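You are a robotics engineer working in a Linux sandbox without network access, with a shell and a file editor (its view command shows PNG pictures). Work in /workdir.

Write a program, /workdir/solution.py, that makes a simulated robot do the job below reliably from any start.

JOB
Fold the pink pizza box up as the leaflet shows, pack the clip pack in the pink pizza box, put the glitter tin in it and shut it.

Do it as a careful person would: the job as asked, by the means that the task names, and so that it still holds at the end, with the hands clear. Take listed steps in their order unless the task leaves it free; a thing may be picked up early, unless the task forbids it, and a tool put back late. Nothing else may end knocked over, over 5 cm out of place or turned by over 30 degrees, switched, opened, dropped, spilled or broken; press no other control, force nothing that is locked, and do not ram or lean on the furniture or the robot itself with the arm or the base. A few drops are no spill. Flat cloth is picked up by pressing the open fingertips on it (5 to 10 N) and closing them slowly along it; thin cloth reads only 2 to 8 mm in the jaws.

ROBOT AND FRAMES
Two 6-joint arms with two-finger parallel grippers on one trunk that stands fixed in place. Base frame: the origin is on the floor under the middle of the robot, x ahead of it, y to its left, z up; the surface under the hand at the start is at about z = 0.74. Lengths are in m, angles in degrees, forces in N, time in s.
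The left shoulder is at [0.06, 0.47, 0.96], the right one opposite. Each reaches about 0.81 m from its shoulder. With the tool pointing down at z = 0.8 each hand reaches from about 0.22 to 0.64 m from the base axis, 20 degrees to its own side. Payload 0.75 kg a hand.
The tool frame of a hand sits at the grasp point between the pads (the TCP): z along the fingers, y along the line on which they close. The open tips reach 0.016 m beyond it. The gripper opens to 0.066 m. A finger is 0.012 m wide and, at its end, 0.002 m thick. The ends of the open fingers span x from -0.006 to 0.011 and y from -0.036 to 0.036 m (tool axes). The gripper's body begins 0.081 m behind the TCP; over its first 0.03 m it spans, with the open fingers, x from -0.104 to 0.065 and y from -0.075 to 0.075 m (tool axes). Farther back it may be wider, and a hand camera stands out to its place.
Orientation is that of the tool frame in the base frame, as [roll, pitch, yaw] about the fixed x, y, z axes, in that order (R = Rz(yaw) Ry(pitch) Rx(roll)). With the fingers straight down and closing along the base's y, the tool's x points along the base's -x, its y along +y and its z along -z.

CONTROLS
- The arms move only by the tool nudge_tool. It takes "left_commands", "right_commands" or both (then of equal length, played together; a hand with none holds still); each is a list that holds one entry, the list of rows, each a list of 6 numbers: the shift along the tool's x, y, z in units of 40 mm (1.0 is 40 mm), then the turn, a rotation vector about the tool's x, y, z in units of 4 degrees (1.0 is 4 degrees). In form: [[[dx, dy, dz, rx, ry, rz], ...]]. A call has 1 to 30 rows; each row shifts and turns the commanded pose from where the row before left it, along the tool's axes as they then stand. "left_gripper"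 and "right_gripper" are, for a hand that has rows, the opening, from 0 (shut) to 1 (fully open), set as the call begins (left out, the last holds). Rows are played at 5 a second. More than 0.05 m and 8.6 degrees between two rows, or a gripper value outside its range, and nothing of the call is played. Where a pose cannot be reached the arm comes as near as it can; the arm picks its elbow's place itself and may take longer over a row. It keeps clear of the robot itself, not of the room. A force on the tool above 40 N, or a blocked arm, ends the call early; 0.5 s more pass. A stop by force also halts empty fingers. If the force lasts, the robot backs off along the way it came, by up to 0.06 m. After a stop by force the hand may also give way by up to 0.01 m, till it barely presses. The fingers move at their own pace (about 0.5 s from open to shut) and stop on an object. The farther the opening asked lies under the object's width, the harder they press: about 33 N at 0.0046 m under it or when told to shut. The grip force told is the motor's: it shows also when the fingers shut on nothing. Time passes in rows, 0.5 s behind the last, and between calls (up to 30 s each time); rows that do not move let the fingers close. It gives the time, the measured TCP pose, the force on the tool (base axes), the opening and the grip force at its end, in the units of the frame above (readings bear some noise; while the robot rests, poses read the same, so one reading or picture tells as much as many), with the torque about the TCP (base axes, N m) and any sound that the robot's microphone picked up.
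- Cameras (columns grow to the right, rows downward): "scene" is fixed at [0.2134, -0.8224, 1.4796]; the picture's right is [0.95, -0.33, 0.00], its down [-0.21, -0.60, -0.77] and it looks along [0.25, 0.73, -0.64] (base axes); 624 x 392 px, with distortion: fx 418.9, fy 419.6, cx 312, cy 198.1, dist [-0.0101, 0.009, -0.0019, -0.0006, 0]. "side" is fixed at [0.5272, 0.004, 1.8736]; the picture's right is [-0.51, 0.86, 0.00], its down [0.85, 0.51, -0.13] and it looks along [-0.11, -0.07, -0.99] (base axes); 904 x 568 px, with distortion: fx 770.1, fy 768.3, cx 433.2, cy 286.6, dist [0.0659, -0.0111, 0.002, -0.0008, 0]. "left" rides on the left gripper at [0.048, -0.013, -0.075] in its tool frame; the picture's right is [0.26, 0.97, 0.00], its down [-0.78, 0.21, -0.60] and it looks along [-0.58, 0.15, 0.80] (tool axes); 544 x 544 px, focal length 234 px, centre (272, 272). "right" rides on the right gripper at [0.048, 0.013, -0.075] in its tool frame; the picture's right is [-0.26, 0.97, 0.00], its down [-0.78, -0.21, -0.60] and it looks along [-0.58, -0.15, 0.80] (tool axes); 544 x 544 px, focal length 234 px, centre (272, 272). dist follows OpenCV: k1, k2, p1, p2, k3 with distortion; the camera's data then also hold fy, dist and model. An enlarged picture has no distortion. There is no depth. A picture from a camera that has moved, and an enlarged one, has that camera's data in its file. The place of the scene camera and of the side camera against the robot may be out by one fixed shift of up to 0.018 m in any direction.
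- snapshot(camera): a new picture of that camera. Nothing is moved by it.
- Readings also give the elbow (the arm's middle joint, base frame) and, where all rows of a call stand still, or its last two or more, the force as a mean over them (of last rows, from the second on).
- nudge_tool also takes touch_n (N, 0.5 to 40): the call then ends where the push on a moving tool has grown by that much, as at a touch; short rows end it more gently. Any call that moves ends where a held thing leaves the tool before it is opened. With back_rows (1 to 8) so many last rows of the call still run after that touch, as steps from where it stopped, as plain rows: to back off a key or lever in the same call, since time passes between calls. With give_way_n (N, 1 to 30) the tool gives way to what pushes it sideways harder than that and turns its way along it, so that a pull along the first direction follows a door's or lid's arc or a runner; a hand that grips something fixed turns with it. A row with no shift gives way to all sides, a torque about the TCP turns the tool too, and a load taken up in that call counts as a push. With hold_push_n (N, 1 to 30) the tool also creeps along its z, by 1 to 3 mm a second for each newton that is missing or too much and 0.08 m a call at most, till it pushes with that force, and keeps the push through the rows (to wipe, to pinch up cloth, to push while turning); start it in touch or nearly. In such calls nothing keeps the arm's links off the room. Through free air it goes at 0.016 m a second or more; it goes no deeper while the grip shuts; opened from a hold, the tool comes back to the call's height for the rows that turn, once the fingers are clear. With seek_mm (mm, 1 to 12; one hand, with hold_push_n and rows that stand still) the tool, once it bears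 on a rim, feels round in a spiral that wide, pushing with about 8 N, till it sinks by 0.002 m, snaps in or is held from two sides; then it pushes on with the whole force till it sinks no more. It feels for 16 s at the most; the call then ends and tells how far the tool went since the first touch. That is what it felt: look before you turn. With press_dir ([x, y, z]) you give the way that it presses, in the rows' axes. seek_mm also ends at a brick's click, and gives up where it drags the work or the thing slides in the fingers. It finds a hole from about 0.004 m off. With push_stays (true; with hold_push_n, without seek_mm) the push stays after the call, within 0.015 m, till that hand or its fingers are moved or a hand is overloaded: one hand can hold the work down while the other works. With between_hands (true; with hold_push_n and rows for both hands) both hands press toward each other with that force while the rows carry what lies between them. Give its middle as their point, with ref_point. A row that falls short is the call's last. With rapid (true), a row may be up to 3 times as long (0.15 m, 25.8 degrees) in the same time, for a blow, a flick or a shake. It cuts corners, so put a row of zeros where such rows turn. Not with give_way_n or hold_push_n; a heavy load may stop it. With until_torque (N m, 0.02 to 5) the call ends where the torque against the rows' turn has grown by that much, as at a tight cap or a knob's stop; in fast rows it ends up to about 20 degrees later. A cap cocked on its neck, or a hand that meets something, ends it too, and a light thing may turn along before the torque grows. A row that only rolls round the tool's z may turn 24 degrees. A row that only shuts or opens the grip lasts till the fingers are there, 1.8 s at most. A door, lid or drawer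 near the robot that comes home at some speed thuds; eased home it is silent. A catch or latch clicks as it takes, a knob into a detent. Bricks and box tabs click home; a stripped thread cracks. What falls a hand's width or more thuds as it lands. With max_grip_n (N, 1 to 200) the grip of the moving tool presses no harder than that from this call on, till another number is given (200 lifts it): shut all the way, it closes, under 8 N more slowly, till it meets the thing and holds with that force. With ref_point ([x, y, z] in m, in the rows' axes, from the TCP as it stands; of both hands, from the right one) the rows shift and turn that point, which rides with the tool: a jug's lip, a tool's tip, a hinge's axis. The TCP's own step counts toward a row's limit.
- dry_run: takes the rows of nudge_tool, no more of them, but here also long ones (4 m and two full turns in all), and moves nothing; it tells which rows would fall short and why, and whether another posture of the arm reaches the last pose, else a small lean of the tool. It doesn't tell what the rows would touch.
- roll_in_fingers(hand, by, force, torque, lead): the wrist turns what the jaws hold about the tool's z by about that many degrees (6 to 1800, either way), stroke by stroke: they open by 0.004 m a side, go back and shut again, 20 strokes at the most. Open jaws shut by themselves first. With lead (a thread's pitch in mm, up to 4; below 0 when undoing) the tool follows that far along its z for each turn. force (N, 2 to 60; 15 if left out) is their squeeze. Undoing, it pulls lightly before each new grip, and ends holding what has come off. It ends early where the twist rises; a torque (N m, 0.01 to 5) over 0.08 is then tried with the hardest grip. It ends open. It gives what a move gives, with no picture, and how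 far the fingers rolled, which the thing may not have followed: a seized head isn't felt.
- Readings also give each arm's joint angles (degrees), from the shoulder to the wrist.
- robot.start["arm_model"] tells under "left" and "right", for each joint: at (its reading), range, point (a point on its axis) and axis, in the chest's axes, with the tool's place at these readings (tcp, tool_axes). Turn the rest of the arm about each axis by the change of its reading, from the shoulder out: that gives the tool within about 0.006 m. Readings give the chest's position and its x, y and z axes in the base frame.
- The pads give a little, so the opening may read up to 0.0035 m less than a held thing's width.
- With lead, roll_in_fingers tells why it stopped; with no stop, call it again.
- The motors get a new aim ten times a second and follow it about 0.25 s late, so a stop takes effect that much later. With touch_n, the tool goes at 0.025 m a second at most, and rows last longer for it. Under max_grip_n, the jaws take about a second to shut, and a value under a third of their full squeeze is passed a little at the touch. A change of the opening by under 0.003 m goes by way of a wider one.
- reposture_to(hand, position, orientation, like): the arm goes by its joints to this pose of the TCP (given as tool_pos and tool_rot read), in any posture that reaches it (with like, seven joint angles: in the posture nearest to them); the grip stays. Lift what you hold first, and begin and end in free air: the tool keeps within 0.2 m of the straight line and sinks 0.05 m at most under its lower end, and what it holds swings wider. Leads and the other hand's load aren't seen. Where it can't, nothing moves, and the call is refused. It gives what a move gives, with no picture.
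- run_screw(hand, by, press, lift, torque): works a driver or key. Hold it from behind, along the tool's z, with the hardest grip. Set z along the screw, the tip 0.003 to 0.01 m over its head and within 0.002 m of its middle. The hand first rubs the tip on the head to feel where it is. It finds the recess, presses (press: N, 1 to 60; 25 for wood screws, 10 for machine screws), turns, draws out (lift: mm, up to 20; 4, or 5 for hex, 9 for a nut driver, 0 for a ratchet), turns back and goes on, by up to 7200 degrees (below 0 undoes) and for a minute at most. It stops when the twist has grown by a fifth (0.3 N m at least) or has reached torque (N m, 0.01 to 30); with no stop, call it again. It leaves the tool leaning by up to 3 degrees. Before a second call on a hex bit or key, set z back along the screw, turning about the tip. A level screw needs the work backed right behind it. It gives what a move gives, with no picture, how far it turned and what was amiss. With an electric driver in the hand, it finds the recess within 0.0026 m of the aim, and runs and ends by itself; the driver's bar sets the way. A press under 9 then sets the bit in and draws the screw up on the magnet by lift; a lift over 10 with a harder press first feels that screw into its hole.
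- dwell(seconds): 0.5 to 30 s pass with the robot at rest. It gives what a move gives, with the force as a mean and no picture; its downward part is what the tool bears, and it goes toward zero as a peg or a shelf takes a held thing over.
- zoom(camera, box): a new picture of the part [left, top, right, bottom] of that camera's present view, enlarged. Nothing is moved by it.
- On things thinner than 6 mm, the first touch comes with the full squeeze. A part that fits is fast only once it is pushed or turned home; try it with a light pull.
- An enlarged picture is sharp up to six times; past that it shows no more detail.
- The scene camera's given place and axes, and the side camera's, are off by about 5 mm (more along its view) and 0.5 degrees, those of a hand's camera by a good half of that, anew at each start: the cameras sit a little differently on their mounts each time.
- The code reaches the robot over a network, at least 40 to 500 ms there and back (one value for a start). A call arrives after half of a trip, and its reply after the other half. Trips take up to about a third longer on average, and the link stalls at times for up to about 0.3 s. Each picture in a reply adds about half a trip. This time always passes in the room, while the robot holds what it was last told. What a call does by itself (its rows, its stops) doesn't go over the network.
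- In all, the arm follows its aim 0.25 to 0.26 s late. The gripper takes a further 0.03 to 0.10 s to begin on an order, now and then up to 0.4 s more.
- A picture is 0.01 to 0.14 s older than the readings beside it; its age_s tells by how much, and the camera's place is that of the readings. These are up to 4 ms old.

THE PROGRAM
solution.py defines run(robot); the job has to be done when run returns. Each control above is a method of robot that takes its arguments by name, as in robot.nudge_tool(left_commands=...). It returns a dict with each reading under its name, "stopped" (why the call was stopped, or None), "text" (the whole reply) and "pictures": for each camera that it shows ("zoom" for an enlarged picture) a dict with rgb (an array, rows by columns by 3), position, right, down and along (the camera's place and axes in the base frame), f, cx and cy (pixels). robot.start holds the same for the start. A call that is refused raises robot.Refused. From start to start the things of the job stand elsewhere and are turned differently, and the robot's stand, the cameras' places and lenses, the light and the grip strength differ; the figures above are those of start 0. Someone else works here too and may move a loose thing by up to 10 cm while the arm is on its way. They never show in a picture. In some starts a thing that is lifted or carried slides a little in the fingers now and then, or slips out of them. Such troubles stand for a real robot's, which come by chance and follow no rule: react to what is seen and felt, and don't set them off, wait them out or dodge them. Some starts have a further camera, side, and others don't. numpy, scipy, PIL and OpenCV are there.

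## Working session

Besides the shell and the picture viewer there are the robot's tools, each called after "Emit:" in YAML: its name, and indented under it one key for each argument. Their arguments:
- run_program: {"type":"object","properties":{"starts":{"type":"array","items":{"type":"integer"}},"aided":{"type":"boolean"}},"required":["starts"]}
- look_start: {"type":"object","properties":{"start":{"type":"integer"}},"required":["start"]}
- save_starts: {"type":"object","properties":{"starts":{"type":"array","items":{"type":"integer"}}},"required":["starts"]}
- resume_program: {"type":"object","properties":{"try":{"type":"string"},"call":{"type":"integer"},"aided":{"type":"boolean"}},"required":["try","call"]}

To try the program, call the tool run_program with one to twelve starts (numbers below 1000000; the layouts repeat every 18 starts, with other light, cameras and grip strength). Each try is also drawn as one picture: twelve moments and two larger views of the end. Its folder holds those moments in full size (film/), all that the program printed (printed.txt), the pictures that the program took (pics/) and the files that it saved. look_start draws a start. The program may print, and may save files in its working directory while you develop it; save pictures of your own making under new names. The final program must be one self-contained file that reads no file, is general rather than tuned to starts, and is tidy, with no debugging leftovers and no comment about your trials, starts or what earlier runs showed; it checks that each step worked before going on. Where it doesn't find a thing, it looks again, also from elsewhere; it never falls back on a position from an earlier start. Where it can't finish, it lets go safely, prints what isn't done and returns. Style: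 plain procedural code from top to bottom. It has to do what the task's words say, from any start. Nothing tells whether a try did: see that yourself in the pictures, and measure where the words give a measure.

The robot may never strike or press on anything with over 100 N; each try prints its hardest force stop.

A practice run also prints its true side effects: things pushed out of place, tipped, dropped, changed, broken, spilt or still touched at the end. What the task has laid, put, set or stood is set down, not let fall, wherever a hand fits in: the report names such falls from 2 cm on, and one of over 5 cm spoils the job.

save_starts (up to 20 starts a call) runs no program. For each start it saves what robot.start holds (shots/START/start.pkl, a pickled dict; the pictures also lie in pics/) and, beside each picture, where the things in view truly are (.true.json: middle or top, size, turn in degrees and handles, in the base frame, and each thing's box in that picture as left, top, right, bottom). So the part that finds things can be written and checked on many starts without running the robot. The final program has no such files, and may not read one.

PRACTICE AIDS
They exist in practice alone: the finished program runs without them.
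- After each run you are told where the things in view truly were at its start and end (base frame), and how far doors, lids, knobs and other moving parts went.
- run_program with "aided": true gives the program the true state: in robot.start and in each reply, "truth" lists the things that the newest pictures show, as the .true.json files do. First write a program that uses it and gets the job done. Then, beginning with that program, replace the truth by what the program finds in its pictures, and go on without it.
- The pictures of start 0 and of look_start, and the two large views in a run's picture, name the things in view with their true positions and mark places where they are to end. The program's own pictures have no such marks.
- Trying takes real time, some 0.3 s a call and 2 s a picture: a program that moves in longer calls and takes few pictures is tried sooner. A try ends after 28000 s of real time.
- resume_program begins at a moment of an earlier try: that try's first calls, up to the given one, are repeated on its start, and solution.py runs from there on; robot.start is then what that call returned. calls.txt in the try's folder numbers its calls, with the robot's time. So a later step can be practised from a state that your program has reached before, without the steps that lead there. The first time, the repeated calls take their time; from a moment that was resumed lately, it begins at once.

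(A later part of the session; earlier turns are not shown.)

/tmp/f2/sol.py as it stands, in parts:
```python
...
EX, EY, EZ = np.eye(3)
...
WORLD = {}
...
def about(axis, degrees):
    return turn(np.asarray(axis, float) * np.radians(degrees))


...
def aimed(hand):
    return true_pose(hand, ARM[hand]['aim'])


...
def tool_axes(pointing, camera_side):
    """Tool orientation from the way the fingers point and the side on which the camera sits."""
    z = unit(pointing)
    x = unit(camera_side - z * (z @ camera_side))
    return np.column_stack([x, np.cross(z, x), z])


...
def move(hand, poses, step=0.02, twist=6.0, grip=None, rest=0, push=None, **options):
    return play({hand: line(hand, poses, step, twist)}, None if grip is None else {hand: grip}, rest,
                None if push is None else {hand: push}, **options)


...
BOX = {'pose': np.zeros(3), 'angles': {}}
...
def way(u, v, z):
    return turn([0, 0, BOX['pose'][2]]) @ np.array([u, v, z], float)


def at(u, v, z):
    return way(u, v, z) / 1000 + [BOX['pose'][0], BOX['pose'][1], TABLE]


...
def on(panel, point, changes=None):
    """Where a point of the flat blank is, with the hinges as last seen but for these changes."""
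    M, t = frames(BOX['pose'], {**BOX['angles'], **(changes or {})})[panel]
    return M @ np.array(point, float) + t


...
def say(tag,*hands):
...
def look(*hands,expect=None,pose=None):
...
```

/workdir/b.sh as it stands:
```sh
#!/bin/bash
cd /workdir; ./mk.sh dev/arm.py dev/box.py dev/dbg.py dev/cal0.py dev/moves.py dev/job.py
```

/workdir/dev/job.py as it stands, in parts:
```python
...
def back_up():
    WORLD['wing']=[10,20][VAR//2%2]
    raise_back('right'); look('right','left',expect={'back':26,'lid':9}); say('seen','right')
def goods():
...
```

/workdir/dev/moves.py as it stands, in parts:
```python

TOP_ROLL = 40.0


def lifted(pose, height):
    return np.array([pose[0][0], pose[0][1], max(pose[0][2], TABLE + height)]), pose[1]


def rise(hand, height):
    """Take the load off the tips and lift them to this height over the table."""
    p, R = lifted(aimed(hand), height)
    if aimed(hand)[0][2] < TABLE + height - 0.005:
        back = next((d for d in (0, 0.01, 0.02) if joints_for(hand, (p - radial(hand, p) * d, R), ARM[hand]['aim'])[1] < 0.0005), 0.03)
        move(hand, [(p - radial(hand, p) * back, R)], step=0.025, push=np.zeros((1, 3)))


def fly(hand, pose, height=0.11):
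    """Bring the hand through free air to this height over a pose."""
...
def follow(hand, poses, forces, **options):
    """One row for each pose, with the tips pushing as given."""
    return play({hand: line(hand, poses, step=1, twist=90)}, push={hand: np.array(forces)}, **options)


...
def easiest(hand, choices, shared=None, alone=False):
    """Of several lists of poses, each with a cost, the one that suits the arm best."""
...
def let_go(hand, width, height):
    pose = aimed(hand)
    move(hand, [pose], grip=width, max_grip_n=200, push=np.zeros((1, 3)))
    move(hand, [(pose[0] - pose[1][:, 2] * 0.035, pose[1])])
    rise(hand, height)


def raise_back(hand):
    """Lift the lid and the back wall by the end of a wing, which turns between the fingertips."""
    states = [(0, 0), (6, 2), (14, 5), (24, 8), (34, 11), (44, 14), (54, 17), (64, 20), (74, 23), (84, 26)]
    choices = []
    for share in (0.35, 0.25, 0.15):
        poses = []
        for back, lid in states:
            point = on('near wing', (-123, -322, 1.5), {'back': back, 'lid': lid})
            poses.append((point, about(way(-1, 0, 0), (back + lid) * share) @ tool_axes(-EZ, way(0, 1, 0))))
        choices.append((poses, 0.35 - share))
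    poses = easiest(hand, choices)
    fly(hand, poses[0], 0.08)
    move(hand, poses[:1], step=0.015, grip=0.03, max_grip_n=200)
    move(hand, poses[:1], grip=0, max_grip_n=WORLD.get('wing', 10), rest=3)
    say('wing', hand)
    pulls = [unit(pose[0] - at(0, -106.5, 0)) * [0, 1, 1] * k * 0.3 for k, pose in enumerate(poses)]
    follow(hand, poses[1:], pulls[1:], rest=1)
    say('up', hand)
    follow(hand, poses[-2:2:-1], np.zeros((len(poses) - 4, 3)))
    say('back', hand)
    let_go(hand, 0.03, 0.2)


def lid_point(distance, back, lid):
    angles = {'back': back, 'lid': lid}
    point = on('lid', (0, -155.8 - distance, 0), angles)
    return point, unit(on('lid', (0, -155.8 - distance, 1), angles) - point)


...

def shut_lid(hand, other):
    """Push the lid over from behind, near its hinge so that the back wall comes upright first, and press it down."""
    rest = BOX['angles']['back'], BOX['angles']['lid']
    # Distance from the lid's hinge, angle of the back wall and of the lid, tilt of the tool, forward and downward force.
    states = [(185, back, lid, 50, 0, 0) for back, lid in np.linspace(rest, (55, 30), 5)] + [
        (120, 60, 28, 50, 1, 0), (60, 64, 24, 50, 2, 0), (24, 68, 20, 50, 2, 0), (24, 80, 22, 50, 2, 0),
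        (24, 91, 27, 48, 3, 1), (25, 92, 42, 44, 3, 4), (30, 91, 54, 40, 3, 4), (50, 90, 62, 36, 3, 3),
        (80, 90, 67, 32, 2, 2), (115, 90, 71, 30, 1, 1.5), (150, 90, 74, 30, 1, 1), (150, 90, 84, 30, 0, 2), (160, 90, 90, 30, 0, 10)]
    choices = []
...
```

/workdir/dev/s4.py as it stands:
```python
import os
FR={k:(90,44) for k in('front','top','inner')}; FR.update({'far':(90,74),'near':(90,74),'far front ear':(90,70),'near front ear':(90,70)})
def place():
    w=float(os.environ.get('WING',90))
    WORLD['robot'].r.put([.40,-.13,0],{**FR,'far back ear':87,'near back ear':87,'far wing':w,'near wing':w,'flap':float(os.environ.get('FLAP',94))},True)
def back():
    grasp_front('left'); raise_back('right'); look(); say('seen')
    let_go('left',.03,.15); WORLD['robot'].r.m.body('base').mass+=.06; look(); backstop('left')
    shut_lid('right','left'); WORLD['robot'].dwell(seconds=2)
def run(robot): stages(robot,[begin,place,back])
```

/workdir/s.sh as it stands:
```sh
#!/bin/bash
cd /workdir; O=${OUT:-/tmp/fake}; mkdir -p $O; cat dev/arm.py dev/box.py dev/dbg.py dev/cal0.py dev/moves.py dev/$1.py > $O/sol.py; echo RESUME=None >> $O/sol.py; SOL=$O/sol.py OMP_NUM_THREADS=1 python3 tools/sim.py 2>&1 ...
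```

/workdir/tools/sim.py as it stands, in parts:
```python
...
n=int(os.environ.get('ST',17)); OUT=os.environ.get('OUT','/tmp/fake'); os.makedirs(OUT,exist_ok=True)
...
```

View /workdir/view/a.png

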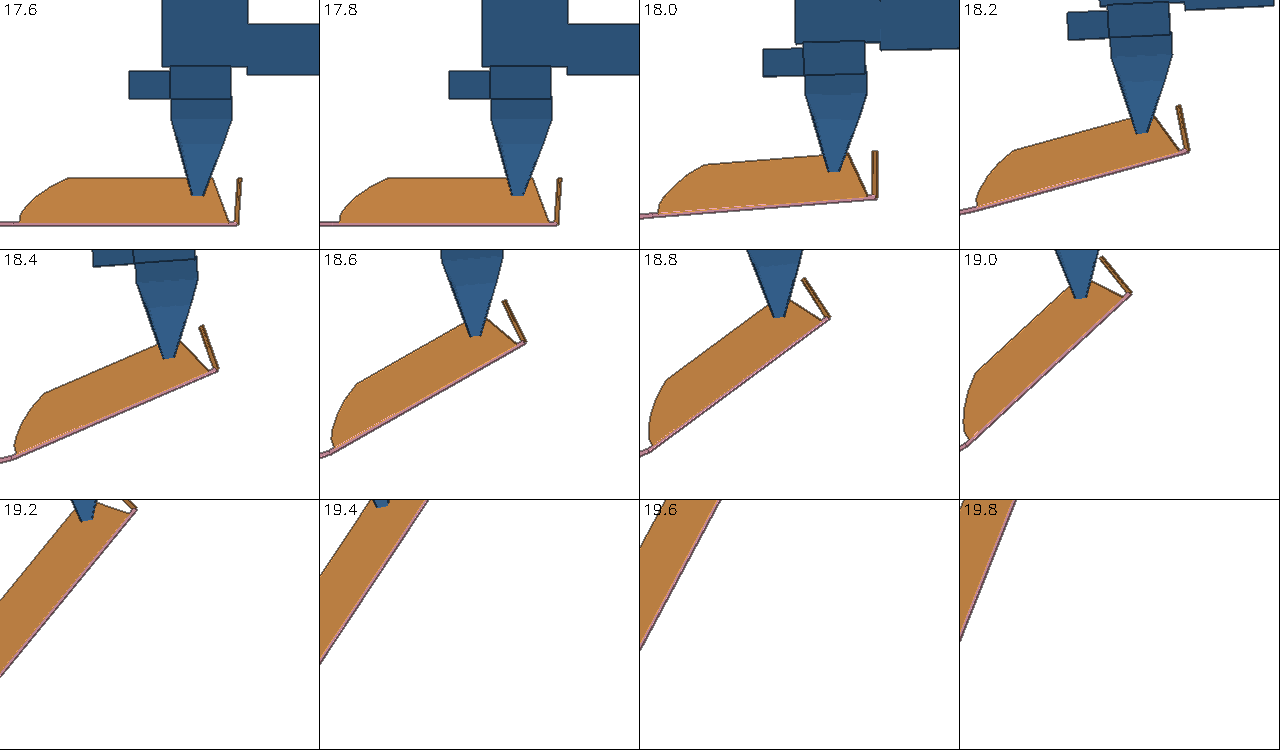

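```bash
cd /workdir; cat > tools/ed.py <<'E'
class Ed:
    def __init__(s,f): s.f='/workdir/'+f; s.s=open(s.f).read()
    def rep(s,a,b):
        assert a in s.s,a
        s.s=s.s.replace(a,b); return s.save()
    def sub(s,name,text):
        a=s.s.index('def '+name+'('); import re; m=re.search(r'\n\n\n(?=\S)',s.s[a:]); b=a+m.end() if m else len(s.s)
        s.s=s.s[:a]+(text.strip('\n')+'\n\n\n' if text.strip() else '')+s.s[b:]; return s.save()
    def save(s): open(s.f,'w').write(s.s); return s
E
PYTHONPATH=tools python3 - <<'E'
from ed import Ed
m=Ed('dev/moves.py')
m.sub('raise_back','''
def lift_lid(hand):
    """Lift the lid by the end of a wing until it stays clear of the table."""
    states = [(0, 0), (5, 3), (12, 8), (20, 12), (28, 16), (36, 19), (44, 22), (50, 24)]
    choices = []
    for share in (0.5, 0.4, 0.3):
        poses = []
        for back, lid in states:
            point = on('near wing', (-114, -315, 1.5), {'back': back, 'lid': lid})
            poses.append((point, about(way(-1, 0, 0), (back + lid) * share) @ tool_axes(-EZ, way(0, -1, 0))))
        choices.append((poses, 0.5 - share))
    poses = easiest(hand, choices)
    fly(hand, poses[0], 0.08)
    move(hand, poses[:1], step=0.02, grip=0.03, max_grip_n=200)
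    move(hand, poses[:1], grip=0, max_grip_n=WORLD.get('wing', 10), rest=3)
    say('wing', hand)
    follow(hand, poses[1:], np.zeros((len(poses) - 1, 3)), rest=1)
    say('up', hand)
    follow(hand, poses[-2:2:-1], np.zeros((len(poses) - 4, 3)))
    say('back', hand)
    let_go(hand, 0.03, 0.2)
''')
m.sub('shut_lid','''
def lid_path(hand, count):
    """Poses and forces with which the shut fingertips push the lid over from behind."""
    rest = BOX['angles']['back'], BOX['angles']['lid']
    states = [(185, back, lid, 50, 0, 0) for back, lid in np.linspace(rest, (55, 30), 5)] + LID_STATES[:count]
    choices = []
    for skew in (0, -20, -40):
        out = about(EZ, skew) @ way(0, 1, 0)
        poses = [(lid_point(*state[:3])[0] - lid_point(*state[:3])[1] * 0.004, tool_axes(out * np.tan(np.radians(state[3])) - EZ, out))
                 for state in states]
        under = lid_point(203, *rest)[0] + way(0, 0.012, -0.022)
        choices.append(([(under - way(0, 0.04, 0), poses[0][1]), (under, poses[0][1])] + poses[1:], -skew / 100))
    return easiest(hand, choices, 12), [np.zeros(3)] + [way(0, state[4], -state[5]) for state in states]


def raise_back(hand):
    poses, forces = lid_path(hand, 5)
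    fly(hand, poses[0], 0.2)
    move(hand, poses[:10], step=0.03, grip=0, max_grip_n=200)
    move(hand, poses[10:], step=0.008, push=forces[-1], rest=1)
    say('upright', hand)
    move(hand, poses[-2:4:-1] + [(poses[5][0] - way(0, 0.13, 0), poses[5][1])], step=0.025, push=np.zeros((1, 3)))
    rise(hand, 0.25)


def shut_lid(hand, other):
    """Push the lid over from behind, near its hinge so that the back wall comes upright first, and press it down."""
    poses, forces = lid_path(hand, None)
    fly(hand, poses[0], 0.25)
    move(hand, poses[:10], step=0.03, grip=0, max_grip_n=200)
    say('lid', hand)
    for pose, force in zip(poses[10:-2], forces[10:]):
        move(hand, [pose], step=0.012, push=force)
        say('lid', hand)
    rise(other, 0.075)
    R = aimed(other)[1]
    move(other, [(at(0, 135, 72), R)], grip=0)
    move(other, [(at(0, 91, 72), R)], step=0.012)
    say('guide', other)
    move(hand, [poses[-2]], step=0.008, push=forces[-2], rest=1)
    say('in', hand)
    move(other, [(at(0, 140, 80), R)])
    move(hand, [poses[-1]], step=0.008, push=forces[-1], rest=2)
    say('press', hand)
    move(hand, [lifted(poses[-1], 0.075)], step=0.008, push=np.zeros(3))
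    rise(hand, 0.12)
    say('free', hand)
''')
m.rep("TOP_ROLL = 40.0\n","""TOP_ROLL = 40.0
# Distance from the lid's hinge, angle of the back wall and of the lid, tilt of the tool, forward and downward force.
LID_STATES = [(120, 60, 28, 50, 1, 0), (60, 64, 24, 50, 2, 0), (24, 68, 20, 50, 2, 0), (24, 80, 22, 50, 2, 0),
              (24, 91, 27, 48, 3, 1), (25, 92, 42, 44, 3, 4), (30, 91, 54, 40, 3, 4), (50, 90, 62, 36, 3, 3),
              (80, 90, 67, 32, 2, 2), (115, 90, 71, 30, 1, 1.5), (150, 90, 74, 30, 1, 1), (150, 90, 84, 30, 0, 2),
              (160, 90, 90, 30, 0, 10)]
""")
Ed('dev/job.py').rep("    raise_back('right'); look","    lift_lid('right'); look('left',expect={'back':20,'lid':6}); say('seen'); raise_back('right'); look").rep("'back':26,'lid':9","'back':43,'lid':9")
Ed('dev/s4.py').rep("raise_back('right')","lift_lid('right'); look(); say('seen'); raise_back('right')")
E
(./b.sh | grep -vE "stroke|fold_ear") > /tmp/o1 & OUT=/tmp/f2 WING=86 FLAP=86 W=170 ./s.sh s4 | grep -vE "^(CP|easiest)" > /tmp/o2; wait; cat /tmp/o1 /tmp/o2
```

```text
fake ok t=695 calls=505
  fly:514>grasp_wall>grasp_side>front_ears hands 23
  raise_front:766>front_up left table 27
  raise_front:768>front_up left table 25
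  slide:919>front_up right card 7
  slide:920>front_up right card 7
  rise:505>roll_front>front_roll hands 26
  rise:505>fly>park>front_roll hands 26
  raise_back:882>back_up right card 2
  raise_back:883>back_up right card 1
  raise_back:885>back_up right card 2
  shut_lid:893>shut right card 1
  shut_lid:896>shut right card 1
  shut_lid:901>shut hands 28
  shut_lid:903>shut hands 30
Traceback (most recent call last):
  File "solution.py", line 880, in raise_back
    poses, forces = lid_path(hand, 5)
                    ~~~~~~~~^^^^^^^^^
  File "solution.py", line 876, in lid_path
    return easiest(hand, choices, 12), [np.zeros(3)] + [way(0, state[4], -state[5]) for state in states]
           ~~~~~~~^^^^^^^^^^^^^^^^^^^
  File "solution.py", line 707, in easiest
    raise GiveUp('the %s hand cannot reach the box' % hand)
GiveUp: the right hand cannot reach the box
grasp   t12 l 0,105,24 e0,2,-6 F-16,25,11 w8.6 far=90 fbe=87 ffe=90 fw=86 flap=86 front=89 inner=90 near=90 nbe=87 nfe=90 nw=86 top=91 B400,-128,-0
wing    t17 r -98,-315,19 e-0,-0,0 F1,-0,10 w2.6  B400,-128,-0
up      t20 r -98,-166,197 e0,-1,-0 F-9,-12,-0 w2.6 back=42 lid=32 nw=90 B399,-128,-0
back    t21 r -98,-279,117 e-0,-0,-1 F11,6,-3 w2.6 back=17 lid=14 B399,-128,-0
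seen    t24 back=-0.0 lid=0.4 nw=86 B399,-128,-0
[-37.7 -37.7  59.  128.6 156.1 156.2 146.9  88.5  53.9  57.6  63.3] [1. 1. 1. 1. 1. 1. 1. 1. 1. 1. 1.] [array([-32.,  47., 105.,  45.,  68.,  25.]), array([ 13.,  25., 12
[-37.7 -37.7  59.  128.6 133.  133.2 133.2  88.5  53.9  57.6  63.3] [1. 1. 1. 1. 1. 1. 1. 1. 1. 1. 1.] [array([-36.,  43., 118.,  61.,  57.,  22.]), array([ 18.,  20., 13
[-37.7 -37.7  59.   88.5 102.4 102.6  94.8  88.5  53.9  57.6  63.3] [ 1.   1.   1.   1.   1.   1.   1.  -9.   0.4  0.4  0.6] [array([-37.,  40., 130.,  85.,  50.,  13.]),
 sim t=24 calls=14 real 6s {}
 end front=89 top=91 inner=90 flap=86 far=90 ffe=90 fbe=87 fw=86 near=90 nfe=90 nbe=87 nw=86
```

```bash
cd /workdir && ls && wc -l dev/*.py
```

```text
b.sh
dev
e.sh
lg.sh
mk.sh
pics
runs
s.sh
shots
solution.py
start0
tools
view
  274 dev/arm.py
   71 dev/box.py
   68 dev/cal0.py
   72 dev/dbg.py
   19 dev/e1.py
    7 dev/e10.py
   31 dev/e2.py
   22 dev/e3.py
   30 dev/e4.py
   39 dev/e5.py
   20 dev/e6.py
    8 dev/e7.py
    6 dev/e8.py
   30 dev/e9.py
   45 dev/job.py
   43 dev/lib0.py
   34 dev/model0.py
  460 dev/moves.py
    3 dev/s1.py
    6 dev/s2.py
   10 dev/s3.py
   10 dev/s4.py
    7 dev/s5.py
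 1315 total
```

```bash
cd /workdir && cat dev/arm.py dev/box.py
```

```text
import numpy as np
import cv2
from scipy.spatial.transform import Rotation

HANDS = ('left', 'right')
SIDE = {'left': 1, 'right': -1}
JOINTS = [0, 1, 3, 4, 5, 6]
DEADBAND = np.radians([0.10, 0.07, 0.38, 0.14, 0.17, 0.15])
STIFFNESS = np.array([80.0, 240.0, 260.0, 65.0, 110.0, 30.0])
TIP = np.array([0.0025, 0.0, 0.016])
EX, EY, EZ = np.eye(3)
ARM = {}
WORLD = {}


class GiveUp(Exception):
    pass


def turn(vector):
    return cv2.Rodrigues(np.asarray(vector, float))[0]


def turn_of(matrix):
    return Rotation.from_matrix(matrix).as_rotvec()


def about(axis, degrees):
    return turn(np.asarray(axis, float) * np.radians(degrees))


def unit(vector):
    vector = np.asarray(vector, float)
    return vector / np.linalg.norm(vector)


def cross(a, b):
    return np.stack([a[..., 1] * b[..., 2] - a[..., 2] * b[..., 1],
                     a[..., 2] * b[..., 0] - a[..., 0] * b[..., 2],
                     a[..., 0] * b[..., 1] - a[..., 1] * b[..., 0]], -1)


def chain(hand, q):
    """Pose of the fingertips, and axis and point of each joint, at joint angles q."""
    arm = ARM[hand]
    R, t, axes, points = np.eye(3), np.zeros(3), [], []
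    for axis, point, angle in zip(arm['axes'], arm['points'], q - arm['at']):
        axes.append(R @ axis)
        points.append(R @ point + t)
        step = turn(axis * angle)
        t = t + R @ (point - step @ point)
        R = R @ step
    return R @ arm['tip'] + t, R @ arm['tool'], np.array(axes), np.array(points)


def solve_joints(hand, pose, seed):
    """Joint angles for a fingertip pose, and by how much they miss it."""
    q = seed.copy()
    for _ in range(40):
        p, R, axes, points = chain(hand, q)
        miss = np.r_[pose[0] - p, 0.3 * turn_of(pose[1] @ R.T)]
        if np.abs(miss).max() < 2e-6:
            break
        J = np.vstack([cross(axes, p - points).T, 0.3 * axes.T])
        step = np.linalg.solve(J.T @ J + 1e-6 * np.eye(6), J.T @ miss)
        q = np.clip(q + step * min(1, 0.3 / (np.abs(step).max() + 1e-12)), *ARM[hand]['limits'])
    return q, np.abs(miss).max()


def take_readings(reply):
    WORLD['reply'] = reply
    for hand in HANDS:
        R = Rotation.from_euler('xyz', reply[hand + '_tool_rot'], degrees=True).as_matrix()
        read = np.radians(np.array(reply[hand + '_joint angles'])[JOINTS])
        fine, _ = solve_joints(hand, (np.array(reply[hand + '_tool_pos']) + R @ TIP, R), read)
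        ARM[hand]['q'] = fine if np.abs(fine - read).max() < 0.004 else read
        ARM[hand]['width'] = reply[hand + '_gripper_width']
        ARM[hand]['force'] = np.array(reply.get(hand + '_mean force', reply[hand + '_force']))


def set_up(robot):
    WORLD['robot'] = robot
    chest = np.array(robot.start['chest position'])
    for hand in HANDS:
        model = robot.start['arm_model'][hand]
        axes = np.array(model['axis'])[JOINTS]
        tool = Rotation.from_matrix(np.array(model['tool_axes']).T).as_matrix()
        limits = np.radians(np.array(model['range'])[JOINTS].T + [[4], [-4]])
        limits[0, 2] = np.radians(24)
        ARM[hand] = {'at': np.radians(np.array(model['at'])[JOINTS]), 'tool': tool, 'limits': limits,
                     'axes': axes / np.linalg.norm(axes, axis=1)[:, None],
                     'points': np.array(model['point'])[JOINTS] + chest,
                     'tip': np.array(model['tcp']) + chest + tool @ TIP,
                     'offset': np.zeros(6), 'mount': np.zeros(6), 'foot': np.zeros(6), 'lean': np.zeros(6),
                     'bias': np.zeros(6), 'push': np.zeros(3), 'grip': 0.066}
    take_readings(robot.start)
    for hand in HANDS:
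        ARM[hand]['aim'] = ARM[hand]['q'].copy()
        ARM[hand]['sent'] = ARM[hand]['q'].copy()


def true_pose(hand, q=None):
    """Calibrated fingertip pose at joint readings q (the present ones if left out)."""
    arm = ARM[hand]
    p, R = chain(hand, (arm['q'] if q is None else q) + arm['offset'])[:2]
    F, foot = turn(arm['foot'][3:]), arm['points'][1]
    return F @ (p - foot) + foot + arm['foot'][:3], F @ R


def joints_for(hand, pose, seed):
    """Joint readings at which the fingertips truly have this pose, and the miss."""
    arm = ARM[hand]
    F, foot = turn(arm['foot'][3:]), arm['points'][1]
    q, miss = solve_joints(hand, (F.T @ (pose[0] - arm['foot'][:3] - foot) + foot, F.T @ pose[1]), seed + arm['offset'])
    return q - arm['offset'], miss


def aimed(hand):
    return true_pose(hand, ARM[hand]['aim'])


def jump(hand, q):
    """Go to q by the joints; this also fixes the robot's commanded pose to a known one."""
    p, R = chain(hand, q)[:2]
    like = np.insert(np.degrees(q), 2, 0.0)
    reply = WORLD['robot'].reposture_to(hand=hand, position=list(map(float, p - R @ TIP)), like=list(map(float, like)),
                                        orientation=list(map(float, Rotation.from_matrix(R).as_euler('xyz', degrees=True))))
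    take_readings(reply)
    ARM[hand].update(aim=q.copy(), sent=q.copy(), lean=np.zeros(6), bias=np.zeros(6), push=np.zeros(3))


def order_for(hand, q, push):
    """The joint command that brings the arm to q, against its sag and friction, and makes the tips push."""
    arm = ARM[hand]
    p, _, axes, points = chain(hand, q)
    masses = ((0.8, (points[1] + points[2]) / 2, 2), (0.7, (points[2] + points[4]) / 2, 3),
              (0.9, 0.65 * points[4] + 0.35 * p, 3))
    weight = np.zeros(6)
    for mass, centre, joints in masses:
        weight[1:joints] += cross(axes, centre - points)[1:joints, 2] * mass * -9.8
    load = cross(axes, p - points) @ push
    band = DEADBAND + np.radians([0, 0.095 * abs(weight[1] + 0.5 * load[1]), 0, 0, 0, 0])
    arm['lean'] = np.clip(arm['lean'] + 6 * (q - arm['aim']) / band, -1, 1)
    arm['aim'] = q
    band[1:3] /= 1 + (push[2] / 16) ** 4
    return q + arm['lean'] * band - np.radians(0.13) * weight + load / STIFFNESS + arm['bias']


def row_between(hand, q, q2):
    (p, R), (p2, R2) = chain(hand, q)[:2], chain(hand, q2)[:2]
    shift = R.T @ (p2 - R2 @ TIP - p + R @ TIP)
    return list(map(float, np.r_[shift / 0.04, np.degrees(turn_of(R.T @ R2)) / 4]))


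def play(paths, grip=None, rest=0, push=None, **options):
    """Play joint paths, one row for each entry; push gives the force that the tips exert at the end."""
    count = max(len(path) for path in paths.values()) + rest
    sent = {}
    for hand, path in paths.items():
        arm, sent[hand] = ARM[hand], []
        forces = np.array((push or {}).get(hand, arm['push']), float)
        if forces.ndim == 1:
            forces = np.linspace(arm['push'], forces, len(path) + 1)[1:]
        for k in range(count):
            sent[hand].append(order_for(hand, path[min(k, len(path) - 1)], forces[min(k, len(forces) - 1)]))
        arm['push'] = forces[-1]
    rows = {hand: [] for hand in paths}
    for k in range(count):
        steps = {hand: row_between(hand, ARM[hand]['sent'], sent[hand][k]) for hand in paths}
        parts = int(1 + max(max(np.linalg.norm(row[:3]) / 1.15, np.linalg.norm(row[3:]) / 2.14) for row in steps.values()))
        for hand in paths:
            marks = np.linspace(ARM[hand]['sent'], sent[hand][k], parts + 1)
            rows[hand] += [row_between(hand, a, b) for a, b in zip(marks, marks[1:])]
            ARM[hand]['sent'] = sent[hand][k]
    for first in range(0, max(map(len, rows.values())), 30):
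        call = dict(options)
        for hand in paths:
            call[hand + '_commands'] = [rows[hand][first:first + 30]]
            if grip and hand in grip and abs(np.clip(grip[hand], 0, 0.066) - ARM[hand]['grip']) > 0.0032:
                ARM[hand]['grip'] = float(np.clip(grip[hand], 0, 0.066))
                call[hand + '_gripper'] = ARM[hand]['grip'] / 0.066
        reply = WORLD['robot'].nudge_tool(**call)
        take_readings(reply)
        odd = [line for line in reply['text'].split('\n') if 'out of reach' in line]
        if reply['stopped'] or odd:
            print('CUT', reply['stopped'], odd)
            for hand in paths:
                ARM[hand].update(aim=ARM[hand]['q'].copy(), lean=np.zeros(6), push=np.zeros(3))
                ARM[hand]['sent'] = order_for(hand, ARM[hand]['aim'], np.zeros(3))
            return False
    return True


def line(hand, poses, step=0.02, twist=6.0, start=None):
    """Joint path along straight lines through fingertip poses."""
    q = ARM[hand]['aim'] if start is None else start
    p, R = true_pose(hand, q)
    path = []
    for p2, R2 in poses:
        spin = turn_of(R2 @ R.T)
        count = int(max(1, np.ceil(np.linalg.norm(p2 - p) / step - 1e-3), np.ceil(np.degrees(np.linalg.norm(spin)) / twist - 1e-3)))
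        for k in range(1, count + 1):
            q, miss = joints_for(hand, (p + (p2 - p) * k / count, turn(spin * k / count) @ R), q)
            if miss > 0.001:
                raise GiveUp('the %s hand cannot reach %s' % (hand, np.round(p2, 3)))
            path.append(q)
        p, R = p2, R2
    return path


def sweep(hand, goal, start=None):
    """Joint path straight in the joints to the joint angles goal."""
    start = ARM[hand]['aim'] if start is None else start
    marks = [chain(hand, start + (goal - start) * k / 8)[:2] for k in range(9)]
    count = max(max(np.linalg.norm(b[0] - a[0]) / 0.025, np.degrees(np.linalg.norm(turn_of(b[1] @ a[1].T))) / 6.0)
                for a, b in zip(marks, marks[1:]))
    count = int(max(1, np.ceil(8 * count)))
    return [start + (goal - start) * k / count for k in range(1, count + 1)]


def posture(hand, pose):
    """Joint angles for a pose with the elbow up and the wrist not flipped."""
    arm = ARM[hand]
    way = pose[0] - arm['points'][1]
    best = None
    for roll in (0, -100, 100):
        seed = np.radians([-SIDE[hand] * np.degrees(np.arctan2(way[1], way[0])), 25, 85, 0, 55, roll])
        q, miss = joints_for(hand, pose, seed)
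        if miss < 0.001 and abs(q[3]) < np.radians(110):
            return q
    return best


def ease(hand, poses):
    """How well the arm gets through these poses: 1 when far from a stretched elbow or straight wrist, under 0 not at all."""
    q, worst = posture(hand, poses[0]), 1.0
    if q is None:
        return -9.0
    for pose in poses:
        q, miss = joints_for(hand, pose, q)
        if miss > 0.001:
            return -5.0
        angles = np.degrees(q)
        worst = min(worst, (abs(angles[4]) - 4) / 14, (angles[2] - 24) / 12, (168 - max(abs(angles[3]), abs(angles[5]))) / 15)
    return worst


def tool_axes(pointing, camera_side):
    """Tool orientation from the way the fingers point and the side on which the camera sits."""
    z = unit(pointing)
    x = unit(camera_side - z * (z @ camera_side))
    return np.column_stack([x, np.cross(z, x), z])


def radial(hand, point):
    return unit((np.asarray(point) - ARM[hand]['points'][1]) * [1, 1, 0])


def leaning(hand, point, tilt, roll=0.0, skew=0.0):
    """Orientation with the fingers down, tilted away from the shoulder and rolled about themselves."""
    out = about(EZ, skew) @ radial(hand, point)
    R = tool_axes(out * np.sin(np.radians(tilt)) - EZ * np.cos(np.radians(tilt)), -out)
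    return R @ about(EZ, roll)


def move(hand, poses, step=0.02, twist=6.0, grip=None, rest=0, push=None, **options):
    return play({hand: line(hand, poses, step, twist)}, None if grip is None else {hand: grip}, rest,
                None if push is None else {hand: push}, **options)


def trim(hand):
    """After a move in free air, take what the joints missed into the next commands."""
    arm = ARM[hand]
    arm['bias'] = arm['bias'] + 0.6 * np.clip(arm['aim'] - arm['q'], -0.02, 0.02) * (np.abs(arm['lean']) > 0.9)


TABLE = 0.74
BOX = {'pose': np.zeros(3), 'angles': {}}


def mirrored(points, side):
    return [(side * u, v) for u, v in points]


def both_halves(points):
    return points + mirrored(points, -1)[::-1]


# The blank in mm: u runs away from the robot, v toward the front wall. Parent, hinge point, hinge axis, outline.
PANELS = {
    'base': (None, None, None, both_halves([(101.5, -106.5), (101.5, 106.5)])),
    'front': ('base', (0, 106.5), (1, 0), both_halves([(101.5, 106.5), (103, 114), (103, 155.7)])),
    'top': ('front', (0, 155.7), (1, 0), both_halves([(99, 155.7), (99, 162.4)])),
    'inner': ('top', (0, 162.4), (1, 0),
              both_halves([(99, 162.4), (96, 209.5), (73, 209.5), (71, 212.5), (41, 212.5), (39, 209.5)])),
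    'back': ('base', (0, -106.5), (-1, 0), both_halves([(102, -155.8), (102, -106.5)])),
    'lid': ('back', (0, -155.8), (-1, 0), both_halves([(98, -359), (98, -155.8)])),
    'flap': ('lid', (0, -359), (-1, 0), both_halves([(81, -400.5), (93, -359)]))}
for NAME, SIGN in (('far', 1), ('near', -1)):
    PANELS[NAME] = ('base', (SIGN * 101.5, 0), (0, -SIGN),
                    mirrored([(101.5, -103.2), (150.7, -103.2), (150.7, 103.2), (101.5, 103.2)], SIGN))
    PANELS[NAME + ' front ear'] = (NAME, (0, 103.2), (1, 0),
                                   mirrored([(104.5, 103.2), (149, 103.2), (149, 143.5), (139, 163), (104.5, 163)], SIGN))
    PANELS[NAME + ' back ear'] = (NAME, (0, -103.2), (-1, 0),
                                  mirrored([(104.5, -103.2), (104.5, -159.5), (139, -159.5), (149, -139), (149, -103.2)], SIGN))
    PANELS[NAME + ' wing'] = ('lid', (SIGN * 97, 0), (0, -SIGN),
                              mirrored([(98, -162), (98, -352), (138.5, -337), (138.5, -207), (131, -191), (122, -178),
                                        (113, -168.5), (106, -163.5)], SIGN))
SIGNS = {'far': 1, 'near': -1}


def way(u, v, z):
    return turn([0, 0, BOX['pose'][2]]) @ np.array([u, v, z], float)


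def at(u, v, z):
    return way(u, v, z) / 1000 + [BOX['pose'][0], BOX['pose'][1], TABLE]


def frames(pose, angles):
    """For each panel, the matrix and offset that take a point of the flat blank (mm) to the base frame."""
    found = {'base': (turn([0, 0, pose[2]]) / 1000, np.array([pose[0], pose[1], TABLE]))}
    for name, (parent, point, axis, _) in PANELS.items():
        if parent:
            (M, t), hinge, R = found[parent], np.r_[point, 1.5], about(np.r_[axis, 0], angles.get(name, 0))
            found[name] = (M @ R, t + M @ (hinge - R @ hinge))
    return found


def on(panel, point, changes=None):
    """Where a point of the flat blank is, with the hinges as last seen but for these changes."""
    M, t = frames(BOX['pose'], {**BOX['angles'], **(changes or {})})[panel]
    return M @ np.array(point, float) + t


def project(picture, points):
    d = np.asarray(points) - np.array(picture['position'])
    z = np.maximum(d @ np.array(picture['along']), 1e-4)
    x, y = d @ np.array(picture['right']) / z, d @ np.array(picture['down']) / z
    if picture.get('dist') is not None:
        k1, k2, p1, p2, k3 = picture['dist']
        r = np.minimum(x * x + y * y, 2)
        g = 1 + k1 * r + k2 * r * r + k3 * r ** 3
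        x, y = x * g + 2 * p1 * x * y + p2 * (r + 2 * x * x), y * g + p1 * (r + 2 * y * y) + 2 * p2 * x * y
    return np.stack([picture['f'] * x + picture['cx'], picture.get('fy', picture['f']) * y + picture['cy']], -1)
```

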